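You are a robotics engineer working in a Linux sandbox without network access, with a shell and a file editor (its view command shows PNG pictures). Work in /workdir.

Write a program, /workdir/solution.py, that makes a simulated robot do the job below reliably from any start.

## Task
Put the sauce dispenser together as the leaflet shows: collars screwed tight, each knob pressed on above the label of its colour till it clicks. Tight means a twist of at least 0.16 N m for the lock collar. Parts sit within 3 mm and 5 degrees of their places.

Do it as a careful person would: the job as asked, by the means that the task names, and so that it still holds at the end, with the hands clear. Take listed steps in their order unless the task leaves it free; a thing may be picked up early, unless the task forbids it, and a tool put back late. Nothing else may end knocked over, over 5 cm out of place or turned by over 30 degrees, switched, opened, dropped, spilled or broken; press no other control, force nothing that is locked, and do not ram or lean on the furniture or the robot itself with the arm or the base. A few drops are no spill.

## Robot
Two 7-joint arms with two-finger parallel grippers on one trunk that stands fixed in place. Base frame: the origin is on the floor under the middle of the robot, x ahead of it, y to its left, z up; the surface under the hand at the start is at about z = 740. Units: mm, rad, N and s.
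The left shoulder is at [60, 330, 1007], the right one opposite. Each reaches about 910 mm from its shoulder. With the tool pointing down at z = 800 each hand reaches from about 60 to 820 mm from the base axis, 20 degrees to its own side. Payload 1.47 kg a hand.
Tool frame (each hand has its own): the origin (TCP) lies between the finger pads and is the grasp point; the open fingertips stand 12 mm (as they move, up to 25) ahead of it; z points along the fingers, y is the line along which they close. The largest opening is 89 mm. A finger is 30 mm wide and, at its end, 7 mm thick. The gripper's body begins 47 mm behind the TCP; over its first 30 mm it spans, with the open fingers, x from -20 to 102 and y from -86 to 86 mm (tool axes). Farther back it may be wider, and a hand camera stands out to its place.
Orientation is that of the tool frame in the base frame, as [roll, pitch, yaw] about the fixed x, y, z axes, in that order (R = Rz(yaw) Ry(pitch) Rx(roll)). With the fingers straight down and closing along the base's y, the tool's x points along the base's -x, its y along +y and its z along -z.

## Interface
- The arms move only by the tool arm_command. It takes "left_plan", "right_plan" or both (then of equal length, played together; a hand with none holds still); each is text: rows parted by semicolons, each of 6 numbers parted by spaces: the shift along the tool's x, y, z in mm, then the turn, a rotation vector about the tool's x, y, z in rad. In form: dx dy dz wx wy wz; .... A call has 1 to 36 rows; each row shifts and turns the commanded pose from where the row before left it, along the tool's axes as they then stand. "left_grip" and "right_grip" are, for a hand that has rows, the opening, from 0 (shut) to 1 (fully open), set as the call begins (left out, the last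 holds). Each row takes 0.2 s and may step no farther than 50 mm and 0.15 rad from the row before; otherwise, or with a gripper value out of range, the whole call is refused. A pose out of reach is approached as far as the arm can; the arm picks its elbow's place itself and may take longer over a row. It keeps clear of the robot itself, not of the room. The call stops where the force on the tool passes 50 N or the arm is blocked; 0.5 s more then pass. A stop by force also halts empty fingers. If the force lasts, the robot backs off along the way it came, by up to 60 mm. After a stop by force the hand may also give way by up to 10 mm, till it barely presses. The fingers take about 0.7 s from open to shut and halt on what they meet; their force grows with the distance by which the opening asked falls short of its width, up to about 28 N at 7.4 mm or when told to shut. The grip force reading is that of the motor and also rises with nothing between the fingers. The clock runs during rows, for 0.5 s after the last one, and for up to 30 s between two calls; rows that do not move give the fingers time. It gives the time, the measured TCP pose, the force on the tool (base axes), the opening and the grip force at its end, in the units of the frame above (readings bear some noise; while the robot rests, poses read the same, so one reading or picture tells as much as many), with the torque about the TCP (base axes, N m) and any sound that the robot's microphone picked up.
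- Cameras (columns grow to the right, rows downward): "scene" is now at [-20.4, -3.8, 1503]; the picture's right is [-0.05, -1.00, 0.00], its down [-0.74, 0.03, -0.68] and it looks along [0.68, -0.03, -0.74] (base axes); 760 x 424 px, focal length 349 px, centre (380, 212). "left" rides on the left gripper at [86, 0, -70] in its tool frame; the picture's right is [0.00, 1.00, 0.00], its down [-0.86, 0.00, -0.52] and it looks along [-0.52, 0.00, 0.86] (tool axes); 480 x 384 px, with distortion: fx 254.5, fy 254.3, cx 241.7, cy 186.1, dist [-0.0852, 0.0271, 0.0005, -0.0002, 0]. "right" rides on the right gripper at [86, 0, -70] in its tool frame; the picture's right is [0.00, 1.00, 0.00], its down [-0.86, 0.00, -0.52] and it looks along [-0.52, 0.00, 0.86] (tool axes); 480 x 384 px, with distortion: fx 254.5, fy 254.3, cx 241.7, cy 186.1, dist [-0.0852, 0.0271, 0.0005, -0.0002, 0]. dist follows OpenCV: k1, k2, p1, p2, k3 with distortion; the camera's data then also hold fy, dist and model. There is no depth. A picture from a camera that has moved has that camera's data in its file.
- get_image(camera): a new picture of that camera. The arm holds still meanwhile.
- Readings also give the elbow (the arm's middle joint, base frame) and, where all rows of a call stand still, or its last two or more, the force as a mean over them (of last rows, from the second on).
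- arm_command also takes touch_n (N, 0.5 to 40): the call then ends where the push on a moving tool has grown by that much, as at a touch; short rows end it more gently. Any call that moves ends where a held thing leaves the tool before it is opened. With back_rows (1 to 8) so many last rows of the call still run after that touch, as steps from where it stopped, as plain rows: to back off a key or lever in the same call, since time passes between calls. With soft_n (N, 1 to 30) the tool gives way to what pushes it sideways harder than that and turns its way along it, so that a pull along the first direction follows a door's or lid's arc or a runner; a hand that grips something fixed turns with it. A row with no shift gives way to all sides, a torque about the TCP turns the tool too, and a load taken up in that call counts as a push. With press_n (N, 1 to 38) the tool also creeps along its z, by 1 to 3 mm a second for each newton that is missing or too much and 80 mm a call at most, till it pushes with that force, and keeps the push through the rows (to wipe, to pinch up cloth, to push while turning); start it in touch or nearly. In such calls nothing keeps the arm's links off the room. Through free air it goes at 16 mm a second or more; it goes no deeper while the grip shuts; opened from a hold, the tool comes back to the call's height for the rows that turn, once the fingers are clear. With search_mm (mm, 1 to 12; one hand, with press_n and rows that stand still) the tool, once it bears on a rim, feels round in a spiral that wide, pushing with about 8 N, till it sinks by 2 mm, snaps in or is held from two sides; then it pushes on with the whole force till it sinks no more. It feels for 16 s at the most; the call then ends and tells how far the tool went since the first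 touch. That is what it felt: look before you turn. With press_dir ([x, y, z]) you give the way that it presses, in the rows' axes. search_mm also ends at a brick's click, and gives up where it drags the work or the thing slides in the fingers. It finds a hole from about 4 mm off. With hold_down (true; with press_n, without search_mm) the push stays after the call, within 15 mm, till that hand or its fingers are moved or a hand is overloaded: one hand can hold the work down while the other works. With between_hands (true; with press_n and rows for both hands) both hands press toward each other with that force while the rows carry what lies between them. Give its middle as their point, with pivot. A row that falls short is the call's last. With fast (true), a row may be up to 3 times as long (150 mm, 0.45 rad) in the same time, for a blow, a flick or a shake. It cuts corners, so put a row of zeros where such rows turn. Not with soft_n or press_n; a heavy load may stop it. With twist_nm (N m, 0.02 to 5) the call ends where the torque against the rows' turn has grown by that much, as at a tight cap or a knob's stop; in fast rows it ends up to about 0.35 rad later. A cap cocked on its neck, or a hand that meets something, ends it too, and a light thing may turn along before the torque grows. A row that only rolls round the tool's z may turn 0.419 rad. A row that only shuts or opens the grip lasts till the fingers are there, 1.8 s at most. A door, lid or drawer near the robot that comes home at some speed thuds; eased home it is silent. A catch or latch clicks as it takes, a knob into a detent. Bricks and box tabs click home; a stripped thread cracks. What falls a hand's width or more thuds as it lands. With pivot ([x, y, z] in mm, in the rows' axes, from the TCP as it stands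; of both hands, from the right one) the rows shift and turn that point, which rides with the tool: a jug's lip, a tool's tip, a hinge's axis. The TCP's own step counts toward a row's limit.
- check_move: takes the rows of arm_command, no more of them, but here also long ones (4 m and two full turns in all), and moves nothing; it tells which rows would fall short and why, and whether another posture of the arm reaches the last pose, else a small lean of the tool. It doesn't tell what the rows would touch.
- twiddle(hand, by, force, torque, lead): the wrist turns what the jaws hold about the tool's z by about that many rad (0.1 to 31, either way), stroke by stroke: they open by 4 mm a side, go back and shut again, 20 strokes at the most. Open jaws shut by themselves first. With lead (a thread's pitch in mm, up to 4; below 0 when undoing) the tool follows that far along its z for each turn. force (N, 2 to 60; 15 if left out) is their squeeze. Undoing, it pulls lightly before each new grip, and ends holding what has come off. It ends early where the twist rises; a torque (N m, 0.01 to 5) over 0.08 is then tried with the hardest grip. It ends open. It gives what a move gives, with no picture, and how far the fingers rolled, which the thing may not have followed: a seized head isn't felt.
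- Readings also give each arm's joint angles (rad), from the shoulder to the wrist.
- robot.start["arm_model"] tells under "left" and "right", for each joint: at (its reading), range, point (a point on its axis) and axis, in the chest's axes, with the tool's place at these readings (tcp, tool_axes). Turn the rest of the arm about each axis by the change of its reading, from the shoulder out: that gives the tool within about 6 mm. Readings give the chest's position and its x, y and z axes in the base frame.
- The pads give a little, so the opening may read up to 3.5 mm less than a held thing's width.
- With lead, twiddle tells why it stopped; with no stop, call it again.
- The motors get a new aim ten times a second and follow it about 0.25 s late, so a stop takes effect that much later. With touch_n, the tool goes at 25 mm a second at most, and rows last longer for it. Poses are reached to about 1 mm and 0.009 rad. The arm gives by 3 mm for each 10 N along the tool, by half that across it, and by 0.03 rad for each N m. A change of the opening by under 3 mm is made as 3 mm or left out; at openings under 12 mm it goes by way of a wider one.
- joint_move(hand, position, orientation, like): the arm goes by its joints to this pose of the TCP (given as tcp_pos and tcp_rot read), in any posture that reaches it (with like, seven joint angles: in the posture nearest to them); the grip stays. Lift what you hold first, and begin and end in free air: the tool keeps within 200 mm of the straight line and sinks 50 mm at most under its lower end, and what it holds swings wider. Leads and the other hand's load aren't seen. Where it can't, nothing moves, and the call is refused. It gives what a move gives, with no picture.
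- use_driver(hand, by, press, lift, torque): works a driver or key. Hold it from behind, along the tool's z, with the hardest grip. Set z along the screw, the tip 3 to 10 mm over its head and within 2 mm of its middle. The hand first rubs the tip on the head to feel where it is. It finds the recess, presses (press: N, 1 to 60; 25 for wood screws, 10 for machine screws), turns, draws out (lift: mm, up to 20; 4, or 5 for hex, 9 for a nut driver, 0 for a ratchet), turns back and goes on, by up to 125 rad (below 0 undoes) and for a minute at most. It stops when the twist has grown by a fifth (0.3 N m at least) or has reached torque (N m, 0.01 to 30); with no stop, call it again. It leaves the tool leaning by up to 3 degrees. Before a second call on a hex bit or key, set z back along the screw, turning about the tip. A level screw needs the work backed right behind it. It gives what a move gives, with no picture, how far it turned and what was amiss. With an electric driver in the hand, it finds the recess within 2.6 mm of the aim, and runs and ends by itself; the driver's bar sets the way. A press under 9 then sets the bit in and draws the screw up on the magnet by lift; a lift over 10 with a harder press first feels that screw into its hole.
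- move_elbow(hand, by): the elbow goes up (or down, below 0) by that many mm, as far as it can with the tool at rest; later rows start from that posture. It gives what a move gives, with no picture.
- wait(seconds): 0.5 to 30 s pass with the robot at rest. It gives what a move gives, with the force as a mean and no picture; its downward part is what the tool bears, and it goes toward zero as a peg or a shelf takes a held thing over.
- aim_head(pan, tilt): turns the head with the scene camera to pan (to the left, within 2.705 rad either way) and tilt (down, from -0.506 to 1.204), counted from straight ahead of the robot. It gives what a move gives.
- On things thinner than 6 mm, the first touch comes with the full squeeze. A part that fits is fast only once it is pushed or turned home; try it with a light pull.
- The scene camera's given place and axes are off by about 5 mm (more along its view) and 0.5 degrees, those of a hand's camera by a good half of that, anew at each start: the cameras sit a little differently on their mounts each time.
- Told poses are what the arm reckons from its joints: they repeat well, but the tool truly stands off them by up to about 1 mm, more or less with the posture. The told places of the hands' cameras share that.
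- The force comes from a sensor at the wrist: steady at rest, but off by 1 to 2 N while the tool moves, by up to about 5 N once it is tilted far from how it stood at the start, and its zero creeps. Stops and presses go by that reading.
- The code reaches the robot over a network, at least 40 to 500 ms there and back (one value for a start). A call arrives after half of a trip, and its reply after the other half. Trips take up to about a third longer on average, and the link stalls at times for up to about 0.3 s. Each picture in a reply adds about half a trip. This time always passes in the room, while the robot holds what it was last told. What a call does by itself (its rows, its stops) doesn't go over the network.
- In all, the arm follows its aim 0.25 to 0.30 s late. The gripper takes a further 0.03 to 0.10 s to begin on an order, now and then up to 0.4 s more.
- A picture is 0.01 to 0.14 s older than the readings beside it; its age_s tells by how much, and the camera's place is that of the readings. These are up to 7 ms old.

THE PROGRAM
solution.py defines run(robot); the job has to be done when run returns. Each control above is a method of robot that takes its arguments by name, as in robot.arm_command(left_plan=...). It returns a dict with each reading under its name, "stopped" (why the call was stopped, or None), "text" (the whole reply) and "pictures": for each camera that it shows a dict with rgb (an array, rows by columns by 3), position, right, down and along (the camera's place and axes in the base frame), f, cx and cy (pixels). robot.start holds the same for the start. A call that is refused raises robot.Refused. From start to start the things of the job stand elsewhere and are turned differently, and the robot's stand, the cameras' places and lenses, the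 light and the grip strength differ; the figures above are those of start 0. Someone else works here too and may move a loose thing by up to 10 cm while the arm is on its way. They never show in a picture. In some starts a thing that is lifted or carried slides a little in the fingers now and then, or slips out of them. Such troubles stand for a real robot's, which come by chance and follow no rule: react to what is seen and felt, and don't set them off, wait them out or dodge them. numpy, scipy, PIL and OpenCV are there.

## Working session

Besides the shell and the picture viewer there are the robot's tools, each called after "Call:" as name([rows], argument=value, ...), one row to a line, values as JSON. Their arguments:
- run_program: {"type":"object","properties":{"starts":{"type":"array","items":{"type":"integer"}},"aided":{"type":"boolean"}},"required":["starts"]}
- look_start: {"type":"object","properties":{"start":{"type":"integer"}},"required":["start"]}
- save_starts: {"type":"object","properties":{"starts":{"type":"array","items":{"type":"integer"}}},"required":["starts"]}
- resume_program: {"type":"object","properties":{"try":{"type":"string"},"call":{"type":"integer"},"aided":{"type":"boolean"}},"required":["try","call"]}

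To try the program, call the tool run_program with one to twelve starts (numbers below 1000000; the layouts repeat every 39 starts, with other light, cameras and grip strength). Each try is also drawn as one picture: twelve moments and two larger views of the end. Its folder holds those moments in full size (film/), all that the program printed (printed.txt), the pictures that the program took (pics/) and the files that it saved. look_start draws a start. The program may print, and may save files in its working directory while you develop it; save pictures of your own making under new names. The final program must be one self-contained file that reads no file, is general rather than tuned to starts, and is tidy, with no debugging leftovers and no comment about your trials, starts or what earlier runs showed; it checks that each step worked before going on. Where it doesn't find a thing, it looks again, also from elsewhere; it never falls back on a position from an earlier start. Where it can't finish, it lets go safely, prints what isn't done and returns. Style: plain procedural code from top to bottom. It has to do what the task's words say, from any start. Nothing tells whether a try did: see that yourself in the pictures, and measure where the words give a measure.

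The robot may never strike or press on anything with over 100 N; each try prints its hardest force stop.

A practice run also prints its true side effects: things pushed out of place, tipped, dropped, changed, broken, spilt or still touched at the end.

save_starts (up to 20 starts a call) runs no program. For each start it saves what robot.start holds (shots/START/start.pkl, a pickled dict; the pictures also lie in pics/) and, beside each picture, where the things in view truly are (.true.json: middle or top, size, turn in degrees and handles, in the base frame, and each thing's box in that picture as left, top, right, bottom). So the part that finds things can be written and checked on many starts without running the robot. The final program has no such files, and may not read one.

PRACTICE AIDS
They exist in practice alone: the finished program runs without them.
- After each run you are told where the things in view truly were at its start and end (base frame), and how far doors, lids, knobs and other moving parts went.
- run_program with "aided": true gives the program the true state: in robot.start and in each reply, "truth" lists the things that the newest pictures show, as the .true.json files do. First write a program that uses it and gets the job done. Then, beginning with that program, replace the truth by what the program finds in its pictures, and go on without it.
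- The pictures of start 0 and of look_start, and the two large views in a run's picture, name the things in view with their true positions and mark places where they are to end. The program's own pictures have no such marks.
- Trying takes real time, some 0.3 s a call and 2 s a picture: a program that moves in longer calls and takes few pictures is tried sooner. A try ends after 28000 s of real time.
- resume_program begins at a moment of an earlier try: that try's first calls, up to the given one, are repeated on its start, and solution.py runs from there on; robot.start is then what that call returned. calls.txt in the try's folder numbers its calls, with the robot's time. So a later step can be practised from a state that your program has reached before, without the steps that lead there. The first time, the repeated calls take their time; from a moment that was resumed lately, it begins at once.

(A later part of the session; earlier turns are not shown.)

```bash
cd /workdir; cat src/d_see.py src/e_find.py
```

```text
# ---------------------------------------------------------------- measuring in pictures

def project(view, points):
    """Pixels of points given in the base frame."""
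    local = place(view["to_camera"], points)
    depth = np.maximum(local[..., 2], 1.0)
    x, y = np.clip(local[..., 0] / depth, -3, 3), np.clip(local[..., 1] / depth, -3, 3)
    k1, k2, p1, p2, k3 = view["dist"]
    r2 = x * x + y * y
    gain = 1 + r2 * (k1 + r2 * (k2 + r2 * k3))
    u = x * gain + 2 * p1 * x * y + p2 * (r2 + 2 * x * x)
    v = y * gain + p1 * (r2 + 2 * y * y) + 2 * p2 * x * y
    return np.stack([view["f"] * u + view["cx"], view["fy"] * v + view["cy"]], -1)


def sample(image, pixels, method=cv2.INTER_LINEAR):
    grid = pixels.astype(np.float32).reshape(len(pixels), -1, 2)
    values = cv2.remap(image, grid[..., 0], grid[..., 1], method, borderMode=cv2.BORDER_CONSTANT)
    return values.reshape(pixels.shape[:-1] + image.shape[2:])


def blurred(values, sigma):
    return cv2.GaussianBlur(values.astype(np.float32), (0, 0), sigma)


def make_view(picture, tool, width, mount):
    """A picture with its camera's place, and a mask of where the gripper does not hide the scene."""
    camera = tool @ mount
    view = {key: picture[key] for key in ("f", "fy", "cx", "cy", "dist", "rgb")}
    view.update(smooth=blurred(picture["rgb"], 0.6), tool=tool, width=width,
                eye=camera[:3, 3], to_camera=np.linalg.inv(camera))
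    clear = np.zeros(picture["rgb"].shape[:2], np.uint8)
    clear[3:-18, 3:-3] = 1
    for box in hand_boxes(width)[:8]:
        pixels = project(view, place(tool, box_points(box, 15)))
        cv2.fillConvexPoly(clear, cv2.convexHull(np.round(pixels).astype(np.int32)), 0)
    view["clear"] = cv2.erode(clear, None)
    return view


def shows(view, points):
    return sample(view["clear"], project(view, points), cv2.INTER_NEAREST) > 0


def outline(shape, pose, view, others=()):
    """The visible edges of a model: points and tangents in the base frame."""
    edges = shape["edges"]
    eye = place(np.linalg.inv(pose), view["eye"])
    across = np.cross(edges[:, 3:6], eye - edges[:, :3])
    reach = np.linalg.norm(across, axis=1, keepdims=True) + 1e-6
    sine = np.minimum(edges[:, 6:] / reach, 0.99)
    towards = np.cross(across, edges[:, 3:6]) / reach
    middle = edges[:, :3] + towards * edges[:, 6:] * sine
    offset = across / reach * edges[:, 6:] * np.sqrt(1 - sine ** 2)
    rods = edges[:, 6] > 0
    points = np.vstack([middle + offset, (middle - offset)[rods]])
    tangents = np.vstack([edges[:, 3:6], edges[rods, 3:6]])
    rays = unit(eye - points)
    keep = np.linalg.norm(np.cross(tangents, rays), axis=1) > 0.15
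    along = points[:, None] + rays[:, None] * (np.arange(1, 26) ** 1.5)[:, None]
    keep &= distance_to(shape["solids"], along).min(1) > -0.3
    for other_solids, other_pose in list(others) + ([view["load"]] if "load" in view else []):
        keep &= distance_to(other_solids, place(np.linalg.inv(other_pose) @ pose, along)).min(1) > -0.3
    points, tangents = place(pose, points[keep]), tangents[keep] @ pose[:3, :3].T
    if len(points):
        keep = shows(view, points)
        points, tangents = points[keep], tangents[keep]
    return points, tangents


def edge_matches(shape, pose, pivot, view, span, others=()):
    """For each outline point: how its pixel moves with steps of a pivot frame, and the picture's edges across it.

    The edges come as offsets in pixels and strengths from 0 to 1.
    """
    points, tangents = outline(shape, pose, view, others)
    if len(points) == 0:
        return np.zeros((0, 6)), np.zeros((0, 5)), np.zeros((0, 5))
    pixels = project(view, points)
    along = unit(project(view, points + 0.05 * tangents) - pixels)
    normal = along[:, ::-1] * (1, -1)
    slopes = np.stack([((project(view, points + 0.05 * axis) - pixels) * normal).sum(1) / 0.05
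                       for axis in np.eye(3)], 1)
    jacobian = np.hstack([slopes @ pivot[:3, :3], np.cross(points - pivot[:3, 3], slopes) @ pivot[:3, :3]])
    offsets = np.arange(-span - 1.5, span + 1.6, 0.5)
    across = pixels[:, None] + normal[:, None] * offsets[:, None]
    before, here, after = (sample(view["smooth"], across + along[:, None] * d, cv2.INTER_CUBIC) for d in (-1, 0, 1))
    mean = (before + here + after) / 3
    rise = np.linalg.norm(mean[:, 2:] - mean[:, :-2], axis=2)
    drift = np.linalg.norm(after - before, axis=2)[:, 2:-2] / 2
    low, mid, high = rise[:, :-2], rise[:, 1:-1], rise[:, 2:]
    peak = (mid > low) & (mid >= high) & (sample(view["clear"], across[:, 2:-2], cv2.INTER_NEAREST) > 0)
    strength = peak * mid ** 2 / (mid ** 2 + 6 * drift ** 2 + 7.0 ** 2)
    place_of = offsets[2:-2] + 0.25 * (high - low) / np.maximum(2 * mid - low - high, 1e-6) * peak
    best = np.argsort(-strength, 1)[:, :5]
    return jacobian, np.take_along_axis(place_of, best, 1), np.take_along_axis(strength, best, 1)


def agreement(matches, steps, blur):
    """For each pose step, the summed strength of the edges that the outline then lies on."""
    jacobian, offsets, strengths = matches
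    misses = offsets - (steps @ jacobian.T)[..., None]
    return (strengths * np.exp(-0.5 * (misses / blur) ** 2)).max(-1).sum(-1)


def fit(shape, start, views, spread, span=6, others=(), pivot=None):
    """Refine a pose, which may be off by about `spread` in each of the six steps along the pivot's (or its own) axes.

    Returns the pose and the share of its visible outline that lies on edges of the pictures.
    """
    spread = np.maximum(np.array(spread, float), 1e-5)
    random = np.random.default_rng(0)
    first = pivot = start if pivot is None else pivot
    inner = np.linalg.inv(pivot) @ start
    for search in (True, False, False):
        found = [edge_matches(shape, pivot @ inner, pivot, view, span if search else 3, others) for view in views]
        matches = jacobian, offsets, strengths = [np.vstack(part) for part in zip(*found)]
        if len(jacobian) < 12:
            return start, 0.0
        step = np.zeros(6)
        if search:
            few = [part[::1 + len(jacobian) // 300] for part in matches]
            scatter = spread
            for blur in (span / 4 + 0.5, span / 6 + 0.6, span / 10 + 0.7, 0.9):
                steps = np.vstack([step, step + scatter * random.standard_normal((250, 6))])
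                merit = agreement(few, steps, blur) / len(few[0]) - 0.006 * ((steps / spread) ** 2).sum(1)
                elite = steps[np.argsort(-merit)[:12]]
                step, scatter = elite[0], np.sqrt(((elite - elite[0]) ** 2).mean(0))
        so_far = step_between(first, pivot)
        for blur in (1.0, 0.9, 0.8, 0.7, 0.6, 0.6):
            misses = offsets - (jacobian @ step)[:, None]
            weights = strengths * np.exp(-0.5 * (misses / blur) ** 2)
            weights /= weights.sum(1, keepdims=True) + 0.3
            normal = (jacobian.T * weights.sum(1)) @ jacobian + np.diag(spread ** -2)
            pull = jacobian.T @ (weights * misses).sum(1) - (so_far + step) / spread ** 2
            step = step + np.linalg.solve(normal, pull)
        pivot = pivot @ motion(step)
    return pivot @ inner, float(agreement(matches, step, 0.8)) / len(jacobian)


# ---------------------------------------------------------------- finding things in many pictures

NOMINAL_MOUNT = motion([86, 0, -70, 0, -0.5435, 0]) @ frame((0, 0, 0), np.pi / 2)
CELL = 2.0
AREA = (330, 900, -620, 620)
BODY_AREA = (400, 860, -300, 300)
LEVELS = {"barrel": (111,), "spring": (39,), "plunger": (11, 95), "collar": (17,)}


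def calibrate(views):
    """The camera's true place on the gripper, from where the fingers show in its views."""
    width = views[0]["width"]
    views = [make_view(view, np.eye(4), width, NOMINAL_MOUNT) for view in views]
    for view in views:
        view["clear"][:] = 1
    pose, quality = fit(finger_model(width), np.eye(4), views, [3, 3, 3, 0.004, 0.004, 0.004], span=20)
    return np.linalg.inv(pose) @ NOMINAL_MOUNT, quality


def grid(area, z):
    x, y = np.meshgrid(np.arange(area[0], area[1], CELL), np.arange(area[2], area[3], CELL), indexing="ij")
    return np.stack([x, y, np.full_like(x, z)], -1)


def view_weight(view, points):
    """How well a view shows points: best from straight above, not at all where they are hidden."""
    return cv2.erode(shows(view, points).astype(np.uint8), None) * unit(view["eye"] - points)[..., 2] ** 4


def level_mean(views, images, points):
    """The mean of one image for each view, laid on the points of a level."""
    weights = [view_weight(view, points) for view in views]
    total = sum(weight * sample(image, project(view, points)) for view, image, weight in zip(views, images, weights))
    return (total / (sum(weights) + 0.15)).astype(np.float32)


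def level_edges(views, points):
    """The mean edge direction, as a doubled angle, of the views laid on the points of a level."""
    edges, cover = 0j, 0.2
    for view in views:
        flat, weight = sample(view["smooth"], project(view, points)), view_weight(view, points)
        slope = cv2.Sobel(flat, -1, 0, 1, scale=0.125) + 1j * cv2.Sobel(flat, -1, 1, 0, scale=0.125)
        doubled = (slope ** 2).sum(-1)
        edges, cover = edges + weight * doubled / (np.abs(doubled) + 8.0 ** 2), cover + weight
    return edges / cover


def template(shape, pose, z):
    """The model's edges near one level as seen from above, as a filter for that level's edges."""
    edges = shape["edges"]
    points, tangents = place(pose, edges[:, :3]), edges[:, 3:6] @ pose[:3, :3].T
    keep = (np.abs(points[:, 2] - z) < 6.5) & (np.abs(tangents[:, 2]) < 0.5)
    normal = 1j * (tangents[keep, 0] + 1j * tangents[keep, 1])
    spots = points[keep, 0] + 1j * points[keep, 1]
    spots = np.r_[spots + normal * edges[keep, 6], spots - normal * edges[keep, 6]] / CELL
    size = int(np.abs(spots).max()) + 2
    kernel = np.zeros((2 * size + 1, 2 * size + 1), complex)
    cells = np.round(spots.real).astype(int) + size, np.round(spots.imag).astype(int) + size
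    np.add.at(kernel, cells, np.tile(normal ** 2, 2) / len(spots))
    return kernel


def peaks(responses, area, poses, count):
    """The strongest local maxima of response maps, one map for each of some poses at the origin."""
    best, which = np.max(responses, 0), np.argmax(responses, 0)
    cells = np.argwhere((best == cv2.dilate(best, np.ones((9, 9), np.uint8))) & (best > 0.05))
    cells = cells[np.argsort(-best[tuple(cells.T)])[:count]]
    return [(frame((area[0] + CELL * i, area[2] + CELL * j, 0)) @ poses[which[i, j]], float(best[i, j]))
            for i, j in cells]


def edge_peaks(shape, views, area, poses, levels, count):
    """Where a model, in one of some poses at the origin, matches the edges on some levels best."""
    responses = np.zeros((len(poses),) + grid(area, 0).shape[:2], np.float32)
    for z in levels:
        edges = level_edges(views, grid(area, z))
        real, imag = blurred(edges.real, 0.6), blurred(edges.imag, 0.6)
        for response, pose in zip(responses, poses):
            kernel = template(shape, pose, z)
            response += cv2.filter2D(real, -1, kernel.real, borderType=cv2.BORDER_CONSTANT)
            response += cv2.filter2D(imag, -1, kernel.imag, borderType=cv2.BORDER_CONSTANT)
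    return [pose for pose, _ in peaks(responses, area, poses, count)]


def patch_peaks(views, images, area, foot, level, radius, count):
    """Where the images are high on a disc and low round it."""
    distance = CELL * np.hypot(*np.mgrid[-16:17, -16:17])
    inside, around = distance < radius - 1.5, (distance > radius + 3) & (distance < radius + 10)
    mean = level_mean(views, images, grid(area, foot + level))
    response = cv2.filter2D(mean, -1, inside / inside.sum() - around / around.sum())
    return peaks([response], area, [frame((0, 0, foot))], count)


def mottling(view):
    """How much fine detail other than straight edges there is about each pixel, as on a mirror ball."""
    light = blurred(np.log(view["rgb"].mean(-1) + 30), 0.8)
    xx, yy, xy = (cv2.Sobel(light, -1, *order) for order in ((2, 0), (0, 2), (1, 1)))
    detail = blurred(np.abs(np.abs(xx + yy) / 2 - np.hypot((xx - yy) / 2, xy)), 1.2)
    return np.log(np.maximum(detail / np.median(detail), 1))


def tint(view, colour):
    """How red or how yellow each pixel is, from 0 to about 0.7."""
    red, green, blue = np.moveaxis(view["smooth"], -1, 0)
    lead = red - green - np.abs(green - blue) if colour == "red" else green - blue - 0.7 * np.abs(red - green)
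    return np.maximum(lead / (red + 25), 0)


def best_views(views, point, count=4):
    """The few views that see a point best."""
    cross = point + np.array([[0, 0, 0], [12, 0, 0], [-12, 0, 0], [0, 12, 0], [0, -12, 0]])
    merit = [shows(view, cross).mean() / np.sum((view["eye"] - point) ** 2) for view in views]
    return [views[i] for i in np.argsort(merit)[::-1][:count] if merit[i] > 0]


def find_flat(shape, views, area, foot, level):
    """The best match of a big level outline that may be turned any way: its pose and quality."""
    poses = [frame((0, 0, foot), yaw) for yaw in np.arange(0, np.pi, 0.035)]
    found = [fit(shape, pose, views, [2, 2, 0.5, 0, 0, 0.02], span=4)
             for pose in edge_peaks(shape, views, area, poses, [foot + level], 2)]
    return max(found, key=lambda match: match[1], default=(None, 0.0))


def spout_way(pose, views):
    """A lid's pose, or that pose turned half round, whichever shows the spout."""
    ways = [pose, pose @ frame((0, 0, 0), np.pi)]
    return max(ways, key=lambda way: fit(MODELS["spout"], way, views, [0.5, 0.5, 0.5, 0, 0, 0], span=3)[1])


def find_clutter(views):
    """For each cell of the table, how far off the nearest big coloured thing is: a tub or basket, not a part."""
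    coloured = [(np.ptp(view["smooth"], axis=-1) > 0.38 * view["smooth"].max(-1)).astype(np.float32) for view in views]
    disc = cv2.getStructuringElement(cv2.MORPH_ELLIPSE, (27, 27))
    taken = 0
    for z, least in ((10, 1), (40, 2), (80, 2), (120, 2)):
        points = grid(AREA, TABLE + z)
        seen = [shows(view, points) for view in views]
        votes = sum(ok * sample(image, project(view, points)) for view, image, ok in zip(views, coloured, seen))
        solid = ((sum(seen) >= least) & (votes > 0.8 * sum(seen))).astype(np.uint8)
        taken = taken | cv2.morphologyEx(cv2.morphologyEx(solid, cv2.MORPH_CLOSE, None), cv2.MORPH_OPEN, disc)
    return CELL * cv2.distanceTransform(1 - taken, cv2.DIST_L2, 5)


def clutter_gap(points):
    cells = (points[..., 1::-1] - (AREA[2], AREA[0])) / CELL
    return sample(JOB["clutter"], np.clip(cells, 0, np.array(JOB["clutter"].shape[::-1]) - 1))


def read_labels(views, body):
    """The body's pose with its labels on its -y side, the x of each colour's well, and how plain that was."""
    tints = {colour: [tint(view, colour) for view in views] for colour in ("red", "yellow")}
    readings = []
    for turn in (0, np.pi):
        pose = body @ frame((0, 0, 0), turn)
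        for red_x in (-60, 60):
            wells, seen = {"red": red_x, "yellow": -red_x}, []
            for colour, x in wells.items():
                points = place(pose, box_points((x - 36, x + 36, -69, -69, 32, 58), 4))
                facing = [unit(view["eye"] - points) @ -pose[:3, 1] for view in views]
                weights = [shows(view, points) * np.maximum(f - 0.1, 0) for view, f in zip(views, facing)]
                total = sum(weight @ sample(image, project(view, points))
                            for view, image, weight in zip(views, tints[colour], weights))
                seen.append(total / (np.sum(weights) + 5))
            readings.append((sum(seen), pose, wells))
    readings.sort(key=lambda reading: -reading[0])
    return readings[0][1], readings[0][2], readings[0][0] - readings[1][0]


def holder_pose(hand, kind):
    inward, ahead = HOLDERS[kind][:2]
    return JOB["things"][hand, "tray"] @ frame((SIDE[hand] * inward, ahead, 0))


def floor_under(point):
    """The height of the table or of a tray's floor at a point."""
    trays = [JOB["things"][hand, "tray"] for hand in SIDE]
    on_tray = any((np.abs(place(np.linalg.inv(tray), point)[:2]) < (107, 137)).all() for tray in trays)
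    return TABLE + TRAY_FLOOR * on_tray


def is_free(point, own):
    """Whether a part could stand here, with all other things where they are."""
    low = np.array([[point[0], point[1], TABLE + 1]])
    for key, pose in JOB["things"].items():
        if key != own and key[1] != "tray" and pose[2, 3] < TABLE + 10:
            solids = MODELS["lid"]["solids"] if key[1] == "lid" else hull_of(key[1])
            if distance_to(solids, place(np.linalg.inv(pose), low) * (1, 1, 0) + (0, 0, 6))[0] < 4:
                return False
    return clutter_gap(low)[0] > 3 and place(np.linalg.inv(station()), low)[0, 0] < 160


def station():
    """The frame midway between the trays, with x toward the leaflet behind them."""
    return frame(np.mean([JOB["things"][hand, "tray"][:3, 3] for hand in SIDE], 0))


def hull_of(kind):
    return HULLS.get(kind, MODELS[kind]["solids"])


def on_floor(pose):
    return frame((pose[0, 3], pose[1, 3], floor_under(pose[:3, 3])), yaw_of(pose))


def ball_candidates(hand, views, area):
    """A tray's corners and rings look mottled too; the ball's own ring is tried after any clear find."""
    lookalikes = [(holder_pose(h, kind)[:2, 3], HOLDERS[kind][2] + 3) for h in SIDE for kind in HOLDERS]
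    lookalikes += [(corner[:2], 5) for h in SIDE
                   for corner in place(JOB["things"][h, "tray"], box_points((-103.5, 103.5, -133, 133, 0, 0)))]
    found = [(on_floor(pose), merit / 4)
             for pose, merit in patch_peaks(views, [mottling(view) for view in views], area, TABLE + 2, 8, 8, 60)
             if all(np.linalg.norm(pose[:2, 3] - spot) > radius for spot, radius in lookalikes)]
    return found + [(holder_pose(hand, "ball") @ frame((0, 0, TRAY_FLOOR + 2)), 0.31)]


def standing_candidates(hand, kind, views, area):
    """Poses at which a part seems to stand upright, each with a merit; over 0.35 is a likely one."""
    shape = MODELS[kind]
    if kind == "lid":
        pose, quality = find_flat(shape, views, area, TABLE + 2, 12)
        return [] if pose is None else [(on_floor(spout_way(pose, views)), quality)]
    if kind == "ball":
        return ball_candidates(hand, views, area)
    if kind == "knob":
        images = [tint(view, JOB["colour"][hand]) for view in views]
        starts = [pose for pose, merit in patch_peaks(views, images, area, TABLE + 2, 17, 18, 6) if merit > 0.2]
    else:
        starts = edge_peaks(shape, views, area, [frame((0, 0, TABLE + 2))], np.add(LEVELS[kind], TABLE + 2), 8)
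    found = []
    for start in starts:
        near = best_views(views, place(start, (0, 0, 15)))
        if near and is_free(start[:3, 3], (hand, kind)):
            turns = np.arange(4) * np.pi / 8 if kind == "barrel" else [0]
            spread = [2, 2, 0.5, 0, 0, 0.15 if kind == "barrel" else 0]
            matches = [fit(shape, on_floor(start) @ frame((0, 0, 0), turn), near, spread, span=4) for turn in turns]
            pose, quality = max(matches, key=lambda match: match[1])
            found.append((on_floor(pose), quality))
    return found


def side_area(hand, overlap):
    """The half of the table on a hand's side, and a strip of the other half."""
    return AREA[:2] + tuple(sorted((station()[1, 3] - overlap * SIDE[hand], AREA[3] * SIDE[hand])))


def find_part(hand, kind, views, area):
    """The likeliest pose of a loose part, or None. Places where it was sought in vain count for less."""
    found = [(pose, merit * 0.6 ** sum(np.linalg.norm(pose[:2, 3] - spot) < 8 for spot in JOB["misses"][hand, kind]))
             for pose, merit in standing_candidates(hand, kind, views, area) if is_free(pose[:3, 3], (hand, kind))]
    pose, merit = max(found, key=lambda match: match[1], default=(None, 0.0))
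    return pose if merit > (0.2 if kind == "ball" else 0.33) else None


def knob_colours(views):
    """Which hand's side each knob lies on."""
    where = {}
    for colour in ("red", "yellow"):
        images = [tint(view, colour) for view in views]
        spots = [pose for pose, merit in patch_peaks(views, images, AREA, TABLE + 2, 17, 18, 8)
                 if merit > 0.2 and is_free(pose[:3, 3], None)]
        where[colour] = spots[0][1, 3] if spots else station()[1, 3]
    return dict(zip(SIDE, sorted(where, key=where.get, reverse=True)))


def find_everything(views):
    """Fill in where the dispenser, the trays and the parts are. Returns whether dispenser and trays were found."""
    things, both = JOB["things"], views["left"] + views["right"]
    things.clear()
    JOB["clutter"] = find_clutter(both)
    body, quality = find_flat(MODELS["body"], both, BODY_AREA, TABLE, 88)
    if quality < 0.3:
        return False
    things["", "body"] = frame((body[0, 3], body[1, 3], TABLE), yaw_of(body))
    for hand, side in SIDE.items():
        area = AREA[:2] + tuple(sorted((body[1, 3], AREA[3] * side)))
        tray, quality = find_flat(MODELS["tray"], views[hand], area, TABLE, 9)
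        if quality < 0.25:
            return False
        things[hand, "tray"] = frame((tray[0, 3], tray[1, 3], TABLE), wrap(yaw_of(tray) + np.pi / 2, np.pi) - np.pi / 2)
    JOB["colour"] = knob_colours(both)
    for kind in ("lid", "barrel", "knob", "collar", "spring", "plunger", "ball"):
        for hand in SIDE:
            pose = find_part(hand, kind, views[hand], side_area(hand, 20))
            if pose is not None:
                things[hand, kind] = pose
    return True
```

```bash
cd /workdir; cat src/f_move.py tools/devtail.py tools/lg.py
```

```text
# ---------------------------------------------------------------- moving

POINTING_DOWN = np.diag([1.0, -1.0, -1.0, 1.0])
MOST_TWIST = 2.85
CLUTTER_TOP = TABLE + 150


def command(name, **arguments):
    JOB["reading"] = getattr(JOB["robot"], name)(**arguments)
    JOB["heard"] += str(JOB["reading"].get("heard") or "")
    return JOB["reading"]


def reading(hand, name):
    return JOB["reading"]["%s_%s" % (hand, name)]


def tool_of(hand):
    pose = frame(reading(hand, "tcp_pos"))
    pose[:3, :3] = Rotation.from_euler("xyz", reading(hand, "tcp_rot")).as_matrix()
    return pose


def tool_pose(position, heading, lean=0.0, roll=0.0):
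    """Fingers down, the camera on the side of `heading`; a lean swings the fingers toward that side."""
    pose = frame(position)
    pose[:3, :3] = Rotation.from_euler("ZYX", [heading, -lean, roll]).as_matrix()
    return pose @ POINTING_DOWN


def camera_pose(position, heading, lean):
    """The tool pose that puts the hand's camera at a position."""
    return tool_pose(position, heading, lean) @ frame((-86, 0, 70))


def shoulder(hand):
    return np.array([60.0, 330.0 * SIDE[hand], 1007.0])


def bearing(hand, point):
    return np.arctan2(point[1] - shoulder(hand)[1], point[0] - shoulder(hand)[0])


def pose_numbers(hand, pose):
    """Position, heading, lean and roll; the heading lies within half a turn of the way the arm points."""
    heading, pitch, roll = Rotation.from_matrix((pose @ POINTING_DOWN)[:3, :3]).as_euler("ZYX")
    ahead = bearing(hand, pose[:3, 3])
    return np.r_[pose[:3, 3], ahead + wrap(heading - ahead), -pitch, roll]


def twist_of(hand, pose):
    return pose_numbers(hand, pose)[3] - bearing(hand, pose[:3, 3])


def spare_reach(hand, pose):
    """How much farther the arm could stretch at a pose; below 0 it is out of reach."""
    to_wrist = place(pose, (0, 0, -247)) - shoulder(hand)
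    along = to_wrist @ pose[:3, 2]
    return 640 - np.hypot(along, np.linalg.norm(to_wrist - along * pose[:3, 2]) - 76)


def raised(pose, by):
    return frame((0, 0, by)) @ pose


def at_height(pose, z):
    return raised(pose, z - pose[2, 3])


def row_count(hand, start, goal, pace):
    change = pose_numbers(hand, goal) - pose_numbers(hand, start)
    return int(np.ceil(1.35 * max(np.linalg.norm(change[:3]) / pace, np.abs(change[3:]).sum() / 0.14, 0.5)))


def rows_between(hand, start, goal, count):
    """Rows that ease from one pose to another."""
    first, last = pose_numbers(hand, start), pose_numbers(hand, goal)
    speeds = np.minimum(np.minimum(np.arange(count) + 0.6, count - 0.4 - np.arange(count)), max(0.2 * count, 0.6))
    poses = [start] + [tool_pose(n[:3], *n[3:]) for n in first + np.outer(speeds.cumsum() / speeds.sum(), last - first)]
    return [step_between(a, b) for a, b in zip(poses, poses[1:])]


def plan_text(rows):
    return "; ".join(" ".join("%.4f" % value for value in row) for row in rows)


def play(hand, rows, opening=None, **options):
    """Run rows on one arm, in as many calls as they need. Returns why the arm was stopped, or None."""
    if opening is not None:
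        options[hand + "_grip"] = float(np.clip(opening / 88.9, 0, 1))
    for first in range(0, len(rows), 36):
        stopped = command("arm_command", **{hand + "_plan": plan_text(rows[first:first + 36])}, **options)["stopped"]
        if stopped:
            return stopped
    return None


def move(hand, *poses, pace=46, opening=None):
    """Move through some poses in free air."""
    rows, start = [], tool_of(hand)
    for goal in poses:
        rows += rows_between(hand, start, goal, row_count(hand, start, goal, pace))
        start = goal
    stopped = play(hand, rows, opening)
    miss = step_between(tool_of(hand), poses[-1])
    if stopped or np.linalg.norm(miss[:3]) > 10 or np.linalg.norm(miss[3:]) > 0.06:
        raise Trouble("the %s arm did not get where it was sent: %s" % (hand, stopped or "out of reach"))


def shift_rows(hand, shift, step):
    """Rows of at most some length that shift the tool by a vector of the base frame."""
    count = int(np.ceil(np.linalg.norm(shift) / step))
    return [np.r_[np.array(shift) @ tool_of(hand)[:3, :3] / count, 0, 0, 0] for _ in range(count)]


def feel_down(hand, quickly, slowly=0.0, force=4):
    """Lower the tool, the last stretch slowly, and stop at a touch. Returns whether something was touched."""
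    rows = shift_rows(hand, (0, 0, -max(quickly, 0)), 4.8) + shift_rows(hand, (0, 0, -slowly), 1.2)
    return bool(play(hand, rows, touch_n=force))


def lift(hand, by, pace=20):
    move(hand, raised(tool_of(hand), by), pace=pace)


def align(hand, goal, point):
    """Go to a pose, and correct till a point that rides with the tool is right over its place."""
    move(hand, goal, pace=12)
    for _ in range(3):
        miss = (place(goal, point) - place(tool_of(hand), point)) * (1, 1, 0)
        if np.linalg.norm(miss) < 0.4:
            break
        play(hand, shift_rows(hand, 0.55 * miss - (0, 0, 0.5), 10))


def grip(hand, opening):
    play(hand, [np.zeros(6)] * 2, opening)
    return reading(hand, "width")


def look(hand):
    picture = JOB["robot"].get_image(camera=hand)["pictures"][hand]
    return make_view(picture, tool_of(hand), reading(hand, "width"), JOB["mount"][hand])


def obstacles(skip=()):
    """Everything on the table as pairs of solids and pose."""
    found = [(hull_of(key[1]), pose) for key, pose in JOB["things"].items() if key not in skip]
    found += [([(radius, 0, height)], holder_pose(hand, kind)) for hand in SIDE
              for kind, (_, _, radius, height) in HOLDERS.items()]
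    leaflet = [(165 + 32 * i, 400, -220, 220, 0, 88 * (i + 1)) for i in range(3)]
    return found + [(leaflet, station())]


def clearance(points, things):
    """How near some points come to the things or the clutter."""
    gap = np.hypot(clutter_gap(points), np.maximum(points[:, 2] - CLUTTER_TOP, 0)).min()
    for solids, pose in things:
        gap = min(gap, distance_to(solids, place(np.linalg.inv(pose), points)).min())
    return gap


def near_to(things, point, reach):
    return [(solids, pose) for solids, pose in things
            if distance_to(solids, place(np.linalg.inv(pose), [(point[0], point[1], pose[2, 3])]))[0] < reach]


def load_points(hand, opening):
    """Points all over the gripper and what it holds, in the tool frame."""
    points = hand_points(opening)
    if hand in JOB["held"]:
        kind, held = JOB["held"][hand]
        boxes = [s if len(s) == 6 else (-s[0], s[0], -s[0], s[0], s[1], s[2]) for s in hull_of(kind)]
        points += [place(held, box_points(box, 12)) for box in boxes]
    return np.vstack(points)


def within_reach(hand, pose):
    """A pose, leant outward as far as the arm needs to reach it."""
    ahead = bearing(hand, pose[:3, 3])
    for lean in np.arange(0, 0.5, 0.03):
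        leant = frame(pose[:3, 3]) @ motion([0, 0, 0, lean * np.sin(ahead), -lean * np.cos(ahead), 0])
        leant = leant @ frame(-pose[:3, 3]) @ pose
        if spare_reach(hand, leant) > 12:
            break
    return leant


def route(hand, goal, opening):
    """Poses that lead up, across at the lowest safe height, and down to a goal."""
    start = tool_of(hand)
    points = np.vstack([load_points(hand, width)[::2] for width in (reading(hand, "width"), opening)])
    things = obstacles()

    def crossing(z):
        return [within_reach(hand, at_height(end, z)) if z > end[2, 3] + 1 else end for end in (start, goal)]

    z = min(start[2, 3], goal[2, 3])
    change = pose_numbers(hand, goal) - pose_numbers(hand, start)
    for share in np.linspace(0, 1, 2 + int(np.linalg.norm(change[:2]) / 20 + abs(change[3]) / 0.25)):
        near = near_to(things, start[:2, 3] + share * change[:2], 220)
        while z < 1120:
            first, last = (pose_numbers(hand, end) for end in crossing(z))
            numbers = first + share * (last - first)
            if clearance(place(at_height(tool_pose(numbers[:3], *numbers[3:]), z), points), near) > 14:
                break
            z += 6
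    return crossing(z) + [goal]


def in_reach(hand, poses):
    rows, start = [], tool_of(hand)
    for goal in poses:
        rows += rows_between(hand, start, goal, 4)
        start = goal
    return "every row is in reach" in JOB["robot"].check_move(**{hand + "_plan": plan_text(rows)})["text"]


def travel(hand, goal, opening=None, pace=46):
    """Go to a pose over everything that is in the way, with the other arm out of the way."""
    other = "left" if hand == "right" else "right"
    if tool_of(other)[1, 3] * SIDE[other] < 440 and goal[1, 3] * SIDE[hand] < 440:
        park(other)
    poses = route(hand, goal, reading(hand, "width") if opening is None else opening)
    stops = [pose for pose, before in zip(poses, [tool_of(hand)] + poses) if abs(pose - before).max() > 0.02]
    move(hand, *(stops or [goal]), pace=pace, opening=opening)


def park(hand):
    travel(hand, tool_pose((400, 470 * SIDE[hand], 980), 0.0, 0.2))


# ======== development logging (not part of the final program)
import pickle as _pk, traceback as _tb, time as _tm
_LOG=[];_LINES=[];_TRUTH=[None]
_KIND={'sauce dispenser':'body','spout lid':'lid','pump barrel':'barrel','valve ball':'ball','pump spring':'spring','pump plunger':'plunger','lock collar':'collar','red pump knob':'knob','yellow pump knob':'knob'}
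def _say(*a):
    _LINES.append('%6.1f #%d '%(JOB['reading']['t'],_N[0])+' '.join(str(x) for x in a))
_N=[0]
def _r(v,n=1): return np.round(np.asarray(v,float),n).tolist()
class _Robot:
    def __init__(s,r): s.r=r;s.start=r.start;s.Refused=r.Refused
    def __getattr__(s,name):
        def f(**kw):
            out=getattr(s.r,name)(**kw);_N[0]+=1
            e={'n':_N[0],'call':name,'args':kw,'reply':{k:v for k,v in out.items() if k not in('pictures','text')}}
            if name=='get_image':
                h=kw['camera'];e['pic']={k:v for k,v in out['pictures'][h].items() if k!='rgb'};e['tool']=tool_of(h);e['width']=reading(h,'width');e['hand']=h;e['stage']=list(_STAGE)
                e['held']=JOB['held'].get(h);e['things']=dict(JOB['things']);_TRUTH[0]=out.get('truth')
            if name=='check_move' and 'every row' not in out['text']: _say('CHECK',out['text'][:200])
            if out.get('stopped') and 'as much as was asked' not in out['stopped']: _say('STOP',out['stopped'][:160])
            if out.get('heard'): _say('HEARD',out['heard'])
            _LOG.append(e);return out
        return f
_STAGE=[]
def _err(kind,pose):
    best=None
    for t in _TRUTH[0] or []:
        if _KIND.get(t['name'])==kind:
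            y=np.radians(t.get('yaw',0));c=np.array(t['centre'],float)
            mine=place(pose,{'lid':(0,-14,32.5),'body':(0,0,44)}.get(kind,(0,0,PARTS.get(kind,{}).get('height',0)/2)))
            d=mine-c
            if best is None or np.linalg.norm(d)<best[0]: best=(np.linalg.norm(d),'err %s yaw %.1f tilt %.1f/%s'%(_r(d),np.degrees(wrap(yaw_of(pose)-y,np.pi/2 if kind=='barrel' else 2*np.pi)) if kind in('lid','body','barrel') else 0,np.degrees(np.arccos(np.clip(pose[2,2],-1,1))),t.get('tilt')))
    return best[1] if best else ''
def _wrap(name,after=None):
    f=globals()[name]
    def g(*a,**k):
        _STAGE.append((name,)+tuple(x for x in a if isinstance(x,str)))
        try: out=f(*a,**k)
        except Trouble as t:
            if not hasattr(t,'said'): t.said=1;_say('TROUBLE in',_STAGE[-1],t)
            raise
        finally: _STAGE.pop()
        if after: after(out,*a)
        return out
    globals()[name]=g
def _h(h): return 'F %s T %s w %s'%(_r(reading(h,'wrist_force')),_r(reading(h,'torque'),2),reading(h,'width'))
_Q=[0]
_fit0=fit
def fit(shape,start,views,spread,**k):
    pose,q=_fit0(shape,start,views,spread,**k);_Q[0]=q
    return pose,q
_wrap('plan_grasp',lambda o,h,k:_say('GRASP',h,k,_r(pose_numbers(h,o[0]),2),'tw %.2f open %.0f'%(twist_of(h,o[0]),o[1])))
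_wrap('feel_down',lambda o,h,*a:_say('  feel','touched' if o else 'free','foot %s'%_r(held_pose(h)[:3,3]) if h in JOB['held'] else 'z %.1f'%tool_of(h)[2,3],_h(h)))
_wrap('plan_slide',lambda o:_say('SLIDE',o))
_wrap('measure_loose',lambda o,h,k,v:_say('  loose',k,'q %.2f'%_Q[0],_err(k,o)))
_wrap('measure_held',lambda o,h,v,s:_say('  held',JOB['held'][h][0],'q %.2f'%_Q[0],_err(JOB['held'][h][0],held_pose(h))))
_wrap('measure_seated',lambda o,h,k,*a:_say('  seated',k,'q %.2f'%o[1],_r(o[0][:3,3]),_err(k,o[0])) if _STAGE[-1][0]!='bore_contrast' else 0)
_wrap('measure_body',lambda o,h:_say('  body q %.2f'%_Q[0],_err('body',JOB['things']['','body'])))
_wrap('bore_contrast',lambda o,h,k,v:_say('  bore',k,'%.3f'%o))
_wrap('screw_collar',lambda o,h:_say('  screwed',o))
_wrap('tighten',lambda o,h:_say('  tighten',o,_h(h)))
_wrap('verify',lambda o,h,k:_say('  verify',o))
_wrap('install',lambda o,h,k:_say('DONE',h,k))
for _n in ('measure_target','pick_up','insert','press_knob','look_into_well','search_for','find_labels','slide_body','let_go','set_down','pass_gate','approach'): _wrap(_n)
_run0=run
def run(robot):
    t0=_tm.time()
    try: _run0(_Robot(robot))
    except Exception: print(_tb.format_exc()[-900:])
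    finally:
        open('log.txt','w').write('\n'.join(_LINES));_pk.dump({'log':_LOG,'mount':JOB['mount']},open('log.pkl','wb'))
        print('done %d of 14, %d calls, sim %.0f s, real %.0f s'%(len(JOB['done']),_N[0],JOB['reading']['t'],_tm.time()-t0))
exec(open('/workdir/tools/dev.py').read())
import os
def load(run):
    d=glob.glob(f'/workdir/runs/{run}*')[0] if not os.path.isdir(run) else run
    L=pickle.load(open(d+'/log.pkl','rb'));pics=sorted(f for f in glob.glob(d+'/pics/*.png') if not os.path.basename(f).startswith('000_'))
    E=[e for e in L['log'] if e['call']=='get_image']
    for e,f in zip(E,pics[-len(E):]): e['file']=f
    return L,E
def view_of(L,e,mount=None):
    p=dict(e['pic']);p['rgb']=cv2.imread(e['file'])[:,:,::-1].copy()
    v=make_view(p,e['tool'],e['width'],L['mount'][e['hand']] if mount is None else mount)
    return v
def truths(e,kind):
    return [t for t in e['reply'].get('truth') or [] if KIND.get(t['name'])==kind]
def nearest_truth(e,kind,p):
    T=truths(e,kind);return min(T,key=lambda t:np.linalg.norm(np.array(t['centre'][:2])-p[:2])) if T else None
def calls(run,a,b,hand):
    L,E=load(run)
    for e in L['log']:
        if a<=e['n']<=b and hand+'_tcp_pos' in e['reply']:
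            r=e['reply'];A=e['args'];pl=A.get(hand+'_plan','');rows=[list(map(float,x.split())) for x in pl.split(';')] if pl else []
            print(e['n'],'%.1f'%r['t'],len(rows),np.sum(rows,0) if rows else e['call'],{k:round(v,2) if isinstance(v,float) else v for k,v in A.items() if 'plan' not in k},np.array(r[hand+'_tcp_pos']),'%.3f'%r[hand+'_tcp_rot'][2],'F%.1f'%r[hand+'_wrist_force'][2],'T%.2f'%r[hand+'_torque'][2],'w',r[hand+'_width'],(r.get('stopped') or '')[:30],r.get('heard') or '')
```

```bash
cd /workdir; sed -n 1,330p src/g_task.py
```

```text
# ---------------------------------------------------------------- looking round

# Where the left hand's camera goes to see the table: x, y, heading and lean. The right one mirrors it.
SURVEY = ((540, 390, 0, 0.45), (740, 390, 0, 0.45), (640, 400, 1.4, 0.15),
          (760, 130, 0, 0.4), (620, 85, -1.4, 0.1), (570, 130, 0, 0.45))
EASY_JOINTS = [0.3, -0.6, -0.4, 2.3, -0.3, 0.8, 0.0]


def survey_pose(hand, stop, nearer=0):
    x, y, heading, lean = stop
    return camera_pose((x - nearer, y * SIDE[hand], 1070), heading * SIDE[hand], lean)


def survey(hands, nearer=0):
    """Views of the whole table, taken by hands that are already high above it."""
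    views = {hand: [] for hand in hands}
    for stop in SURVEY:
        ends = {hand: (hand, tool_of(hand), survey_pose(hand, stop, nearer)) for hand in hands}
        count = max(row_count(*ends[hand], 46) for hand in hands)
        command("arm_command", **{hand + "_grip": 1.0 for hand in hands},
                **{hand + "_plan": plan_text(rows_between(*ends[hand], count)) for hand in hands})
        for hand in hands:
            views[hand].append(look(hand))
    return views


def take_stock():
    """Both hands look over the table; the same pictures calibrate their cameras. Returns all their views."""
    for hand in SIDE:
        pose = survey_pose(hand, SURVEY[0])
        command("joint_move", hand=hand, position=pose[:3, 3].tolist(), like=EASY_JOINTS,
                orientation=Rotation.from_matrix(pose[:3, :3]).as_euler("xyz").tolist())
    views = {hand: [] for hand in SIDE}
    for nearer in (0, 50, 100):
        qualities = []
        for hand, new in survey(SIDE, nearer).items():
            JOB["mount"][hand], quality = calibrate(views[hand] + new)
            views[hand] = [make_view(v, v["tool"], v["width"], JOB["mount"][hand]) for v in views[hand] + new]
            qualities.append(quality)
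        if min(qualities) > 0.5 and find_everything(views):
            return views["left"] + views["right"]
    raise Trouble("the dispenser and its trays are not to be seen")


def search_for(hand, kind):
    """Look over the table again for a part that is not where it was thought to be."""
    views = []
    for nearer in (0, 60):
        travel(hand, survey_pose(hand, SURVEY[0], nearer), opening=89)
        views += survey([hand], nearer)[hand]
        pose = find_part(hand, kind, views, side_area(hand, 130))
        if pose is not None:
            JOB["things"][hand, kind] = pose
            return
    raise Trouble("the %s is not to be found" % kind)


def look_down_from(hand, point, heights, leans=(0.4, 0.54, 0.2, 0.0)):
    """A view with the camera straight over a point, from the first pose that is clear and in reach, or None."""
    opening = None if hand in JOB["held"] else 89
    things, points = near_to(obstacles(), point, 260), load_points(hand, opening or reading(hand, "width"))
    for z in heights:
        for lean in leans:
            for turn in (0, 0.6, -0.6, 1.2, -1.2):
                pose = camera_pose((point[0], point[1], z), bearing(hand, point) + turn, lean)
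                if spare_reach(hand, pose) > 8 and clearance(place(pose, points), things) > 15:
                    travel(hand, pose, opening=opening)
                    return look(hand)
    return None


def find_labels(views):
    """Read which well is whose, with a look at each long side if the views at hand do not show it."""
    body = JOB["things"]["", "body"]
    pose, wells, plain = read_labels(views, body)
    for side in sorted((-1, 1), key=lambda side: place(body, (0, side, 0))[0]):
        for out in (200, 170, 140):
            if plain < 0.25:
                point = place(body, (0, side * out, 0))
                view = look_down_from("left" if point[1] > 0 else "right", point, [1040], leans=[0.54])
                views = views + [view] * (view is not None)
                pose, wells, plain = read_labels(views, body)
    if plain < 0.12:
        raise Trouble("the labels could not be read")
    JOB["things"]["", "body"] = pose
    JOB["well"] = {hand: wells[JOB["colour"][hand]] for hand in SIDE}


# ---------------------------------------------------------------- the dispenser's body

def well_pose(hand, body=None):
    return (JOB["things"]["", "body"] if body is None else body) @ frame((JOB["well"][hand], 0, 0))


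def body_model():
    """The dispenser's outline from above, with the lids that are on it."""
    edges = MODELS["body"]["edges"]
    for hand, x in JOB["well"].items():
        if (hand, "lid") in JOB["done"]:
            lid = MODELS["lid"]["edges"] + (x, 0, PARTS["lid"]["seat"], 0, 0, 0, 0)
            edges = np.vstack([edges[edges[:, 0] * x < 0], lid])
    return model([edges], MODELS["body"]["solids"])


def measure_body(hand):
    """Look at the dispenser from over a hand's well; if it has been moved, so has all that is on it."""
    things, shape = JOB["things"], body_model()
    for heights in ([1030, 1060, 1090], [1090, 1060], [1060]):
        body, view = things["", "body"], look_down_from(hand, well_pose(hand)[:3, 3], heights)
        if view is None:
            break
        pose, quality = fit(shape, body, [view], [4, 4, 0.4, 0, 0, 0.03], span=12)
        if quality < 0.4:
            pose, quality = find_flat(shape, [view], BODY_AREA, TABLE, 88)
            if quality < 0.3:
                continue
            pose = pose @ frame((0, 0, 0), np.pi * (pose[:3, 0] @ body[:3, 0] < 0))
        moved = np.linalg.norm((pose - body)[:2, 3])
        things["", "body"] = pose
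        for key in JOB["done"] if moved > 4 else ():
            things[key] = at_height(pose, body[2, 3]) @ np.linalg.inv(body) @ things[key]
        if moved < 30:
            JOB["overhead"][hand] = view
            return
    raise Trouble("the dispenser is not to be seen")


def out_of_reach(body):
    """By how much the wells and spouts lie too far from the arms that serve them."""
    return max(np.linalg.norm((place(well_pose(hand, body), spot) - shoulder(hand))[:2]) - limit
               for hand in SIDE for spot, limit in (((0, 0, 0), 662), ((0, -58, 0), 690)))


def plan_slide():
    """The shortest clear slide of the dispenser that brings both wells within reach."""
    body = JOB["things"]["", "body"]
    edge = place(body, rectangle(-121, 121, -71, 71, 5, 0, 0, 6)[:, :3])
    things = near_to(obstacles(skip=[("", "body")]), body[:3, 3], 400)
    parts = [(hull_of(key[1]), pose) for key, pose in JOB["things"].items() if key[1] in STEPS]
    needed = min(clearance(edge, things) - 1.5, 8)
    shifts = [np.array([x, y, 0]) for x in range(0, -241, -6) for y in range(-120, 121, 6)]
    best, best_cost = None, np.inf
    for shift in sorted((s for s in shifts if out_of_reach(frame(s) @ body) < -3), key=np.linalg.norm):
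        if np.linalg.norm(shift) > best_cost:
            break
        cost = np.linalg.norm(shift) + 2 * max(30 - clearance(edge + shift, parts), 0)
        swept = np.vstack([edge + shift * share for share in np.linspace(0, 1, 16)])
        if cost < best_cost and clearance(swept, things) > needed:
            best, best_cost = shift, cost
    if best is None:
        raise Trouble("there is no room to bring the dispenser within reach")
    return best


def slide_body(hand):
    """Take the dispenser by the wall between its wells and draw it nearer."""
    body, shift = JOB["things"]["", "body"], plan_slide()
    holds = [body @ tool_pose((0, y, 84), heading, lean) for lean in (0, 0.2, 0.4, 0.55)
             for y in (0, -25, 25, -45, 45) for heading in (np.pi / 2, -np.pi / 2)]
    holds = [hold for hold in holds if spare_reach(hand, raised(hold, 45)) > 8 and abs(twist_of(hand, hold)) < 2.2]
    if not holds:
        raise Trouble("the dispenser is out of reach")
    travel(hand, raised(holds[0], 45), opening=34)
    if not feel_down(hand, 45, force=6) and 3 < grip(hand, 0) < 16:
        before = tool_of(hand)
        play(hand, shift_rows(hand, shift, 8))
        JOB["things"]["", "body"] = frame((tool_of(hand) - before)[:3, 3] * (1, 1, 0)) @ body
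    grip(hand, 34)
    lift(hand, 45)


def bring_body_within_reach():
    if out_of_reach(JOB["things"]["", "body"]) < 6:
        return
    hand = min(SIDE, key=lambda side: np.linalg.norm(JOB["things"]["", "body"][:3, 3] - shoulder(side)))
    for _ in range(5):
        measure_body(hand)
        if out_of_reach(JOB["things"]["", "body"]) < 6:
            return
        slide_body(hand)
    raise Trouble("the dispenser could not be brought within reach")


# ---------------------------------------------------------------- picking up

def grasp_options(hand, kind):
    """Ways to grip a standing part, cheapest first, as cost, tool pose and opening."""
    part, pose = PARTS[kind], JOB["things"][hand, kind]
    spot, headings = (0, 0), bearing(hand, pose[:3, 3]) + np.arange(-15, 16) * 0.18
    if kind == "lid":
        spot, headings = (0, -58.5), yaw_of(pose) + np.array([0.5, -0.5]) * np.pi
    offsets = {"lid": [0], "ball": (0, 5, -5, 9, -9), "collar": (0, 6, -6), "knob": (0, 6, -6)}.get(kind, (0, 5, -5))
    options = []
    for lean in (0, 0.2, -0.2, 0.38, -0.38, 0.55):
        for heading in headings:
            turned = tool_pose((0, 0, 0), heading, lean)
            twist = abs(wrap(heading - bearing(hand, pose[:3, 3])))
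            for rank, tips in enumerate(part["tips"]):
                for offset in offsets:
                    tool = (frame(place(pose, spot + (tips + 8,))) @ turned
                            @ frame((-offset, 0, 8 - fingertip(part["width"]))))
                    cost = 40 * abs(lean) + 3 * rank + abs(offset) + 1.5 * twist + 10 * max(twist - 2.2, 0)
                    if twist < MOST_TWIST and spare_reach(hand, raised(tool, hover_height(kind))) > 6:
                        options += [(cost, tool, part["width"] + 17), (cost + 5, tool, part["width"] + 9)]
    return sorted(options, key=lambda option: option[0])


def hover_height(kind):
    """How far over its grip the hand stops for a last look at a part."""
    return max(PARTS[kind]["height"] - PARTS[kind]["tips"][0] + 20, 40)


def tightness(gap):
    """The cost of passing something at a distance."""
    return 0.5 * max(10 - gap, 0) ** 2 + 25 * max(2 - gap, 0) if gap > 0 else np.inf


def plan_grasp(hand, kind):
    """The tool pose and opening that grip a part with the most room."""
    pose, width = JOB["things"][hand, kind], PARTS[kind]["width"]
    things = near_to(obstacles(skip=[(hand, kind)]), pose[:3, 3], 200)
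    things = [(solids, at) for solids, at in things if kind != "ball" or np.linalg.norm((at - pose)[:2, 3]) > 4]
    own = MODELS[kind]["solids"] or HULLS[kind]
    shut, opened, ranked = np.vstack(hand_points(width)), {}, []
    for cost, tool, opening in grasp_options(hand, kind):
        if len(ranked) >= 6 and cost > ranked[5][0]:
            break
        if opening not in opened:
            opened[opening] = np.vstack([shut, *hand_points(opening)])
        points = place(tool, opened[opening])
        if points[:, 2].min() < pose[2, 3] + 1 or distance_to(own, place(np.linalg.inv(pose), points)).min() < -1.5:
            continue
        if kind == "lid":
            cost += 100 * (abs(twist_of(hand, well_pose(hand) @ np.linalg.inv(pose) @ tool)) > MOST_TWIST)
        cost += tightness(clearance(points, things))
        if cost < np.inf:
            ranked = sorted(ranked + [(cost, tool, opening)], key=lambda option: option[0])
    for _, tool, opening in ranked[:6]:
        if in_reach(hand, route(hand, raised(tool, hover_height(kind)), opening) + [tool]):
            return tool, opening
    raise Trouble("there is no room to grip the %s" % kind)


def give_up_place(hand, kind, why):
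    JOB["misses"][hand, kind].append(JOB["things"].pop((hand, kind))[:2, 3])
    raise Trouble(why)


def measure_loose(hand, kind, view):
    """The pose of a standing part, from a close view of where it is thought to be."""
    pose, least = JOB["things"][hand, kind], 0.33
    if kind == "ball":
        area = (pose[0, 3] - 40, pose[0, 3] + 40, pose[1, 3] - 40, pose[1, 3] + 40)
        found = [at for at, merit in patch_peaks([view], [mottling(view)], area, pose[2, 3], 8, 8, 4)
                 if merit > 0.7 and np.linalg.norm((at - pose)[:2, 3]) < 8]
        pose, least = (found[0], 0) if found else (pose, np.inf)
    turn = {"lid": 0.02, "barrel": 0.08}.get(kind, 0)
    pose, quality = fit(MODELS[kind], pose, [view], [2, 2, 0.3, 0, 0, turn], span=5 if kind == "ball" else 10)
    if quality < least:
        give_up_place(hand, kind, "the %s is not where it was" % kind)
    return pose


def pick_up(hand, kind):
    part, things, above = PARTS[kind], JOB["things"], hover_height(kind)
    # Seen from the side, a spring's coils leave its middle in doubt.
    overhead = look_down_from(hand, things[hand, kind][:3, 3], range(920, 1060, 30)) if kind == "spring" else None
    if overhead is not None:
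        things[hand, kind] = measure_loose(hand, kind, overhead)
    tool, opening = plan_grasp(hand, kind)
    travel(hand, raised(tool, above), opening=opening)
    before, pose = things[hand, kind], measure_loose(hand, kind, look(hand))
    if overhead is not None and np.linalg.norm((pose - before)[:3, 3]) < 3.5:
        pose = before
    tool = pose @ np.linalg.inv(before) @ tool if kind == "lid" else frame((pose - before)[:3, 3]) @ tool
    move(hand, raised(tool, above - 12))
    feel_down(hand, tool_of(hand)[2, 3] - tool[2, 3], force=5)
    reached = tool_of(hand)
    if reached[2, 3] > tool[2, 3] + 3 or abs(grip(hand, 0) - part["width"]) > 3.5:
        grip(hand, opening)
        move(hand, raised(tool, above))
        give_up_place(hand, kind, "the jaws did not close on the %s" % kind)
    if kind == "lid":
        JOB["bench"][hand] = pose
        way = np.sign((np.linalg.inv(reached) @ pose)[0, 1])
        pose = frame(pose[:3, 3], pose_numbers(hand, reached)[3] - way * np.pi / 2)
    held = np.linalg.inv(reached) @ pose
    held[1, 3] = 0
    JOB["held"][hand] = (kind, held)
    del things[hand, kind]
    lift(hand, 35, pace=15)
    check_grip(hand)


def check_grip(hand):
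    kind = JOB["held"][hand][0]
    if abs(reading(hand, "width") - PARTS[kind]["width"]) > 4:
        del JOB["held"][hand]
        raise Trouble("the %s slipped out of the fingers" % kind)


def held_pose(hand):
    return tool_of(hand) @ JOB["held"][hand][1]


def let_go(hand, rise):
    kind, held = JOB["held"].pop(hand)
    JOB["things"][hand, kind] = tool_of(hand) @ held
    grip(hand, PARTS[kind]["width"] + 10)
    if rise:
        lift(hand, rise)


def set_down(hand):
    """Stand what a hand holds on the free place where its lid lay."""
    kind, held = JOB["held"][hand]
    bench = JOB["bench"][hand]
    ways = [bench @ frame((0, 0, 0), turn) @ np.linalg.inv(held) for turn in np.arange(1 if kind == "lid" else 12) * 0.52]
    tool = min(ways, key=lambda way: abs(twist_of(hand, way)))
    travel(hand, raised(tool, 35), pace=36)
    check_grip(hand)
    feel_down(hand, 20, 22)
    let_go(hand, hover_height(kind))
    JOB["things"][hand, kind] = on_floor(JOB["things"][hand, kind])


# ---------------------------------------------------------------- putting in
```

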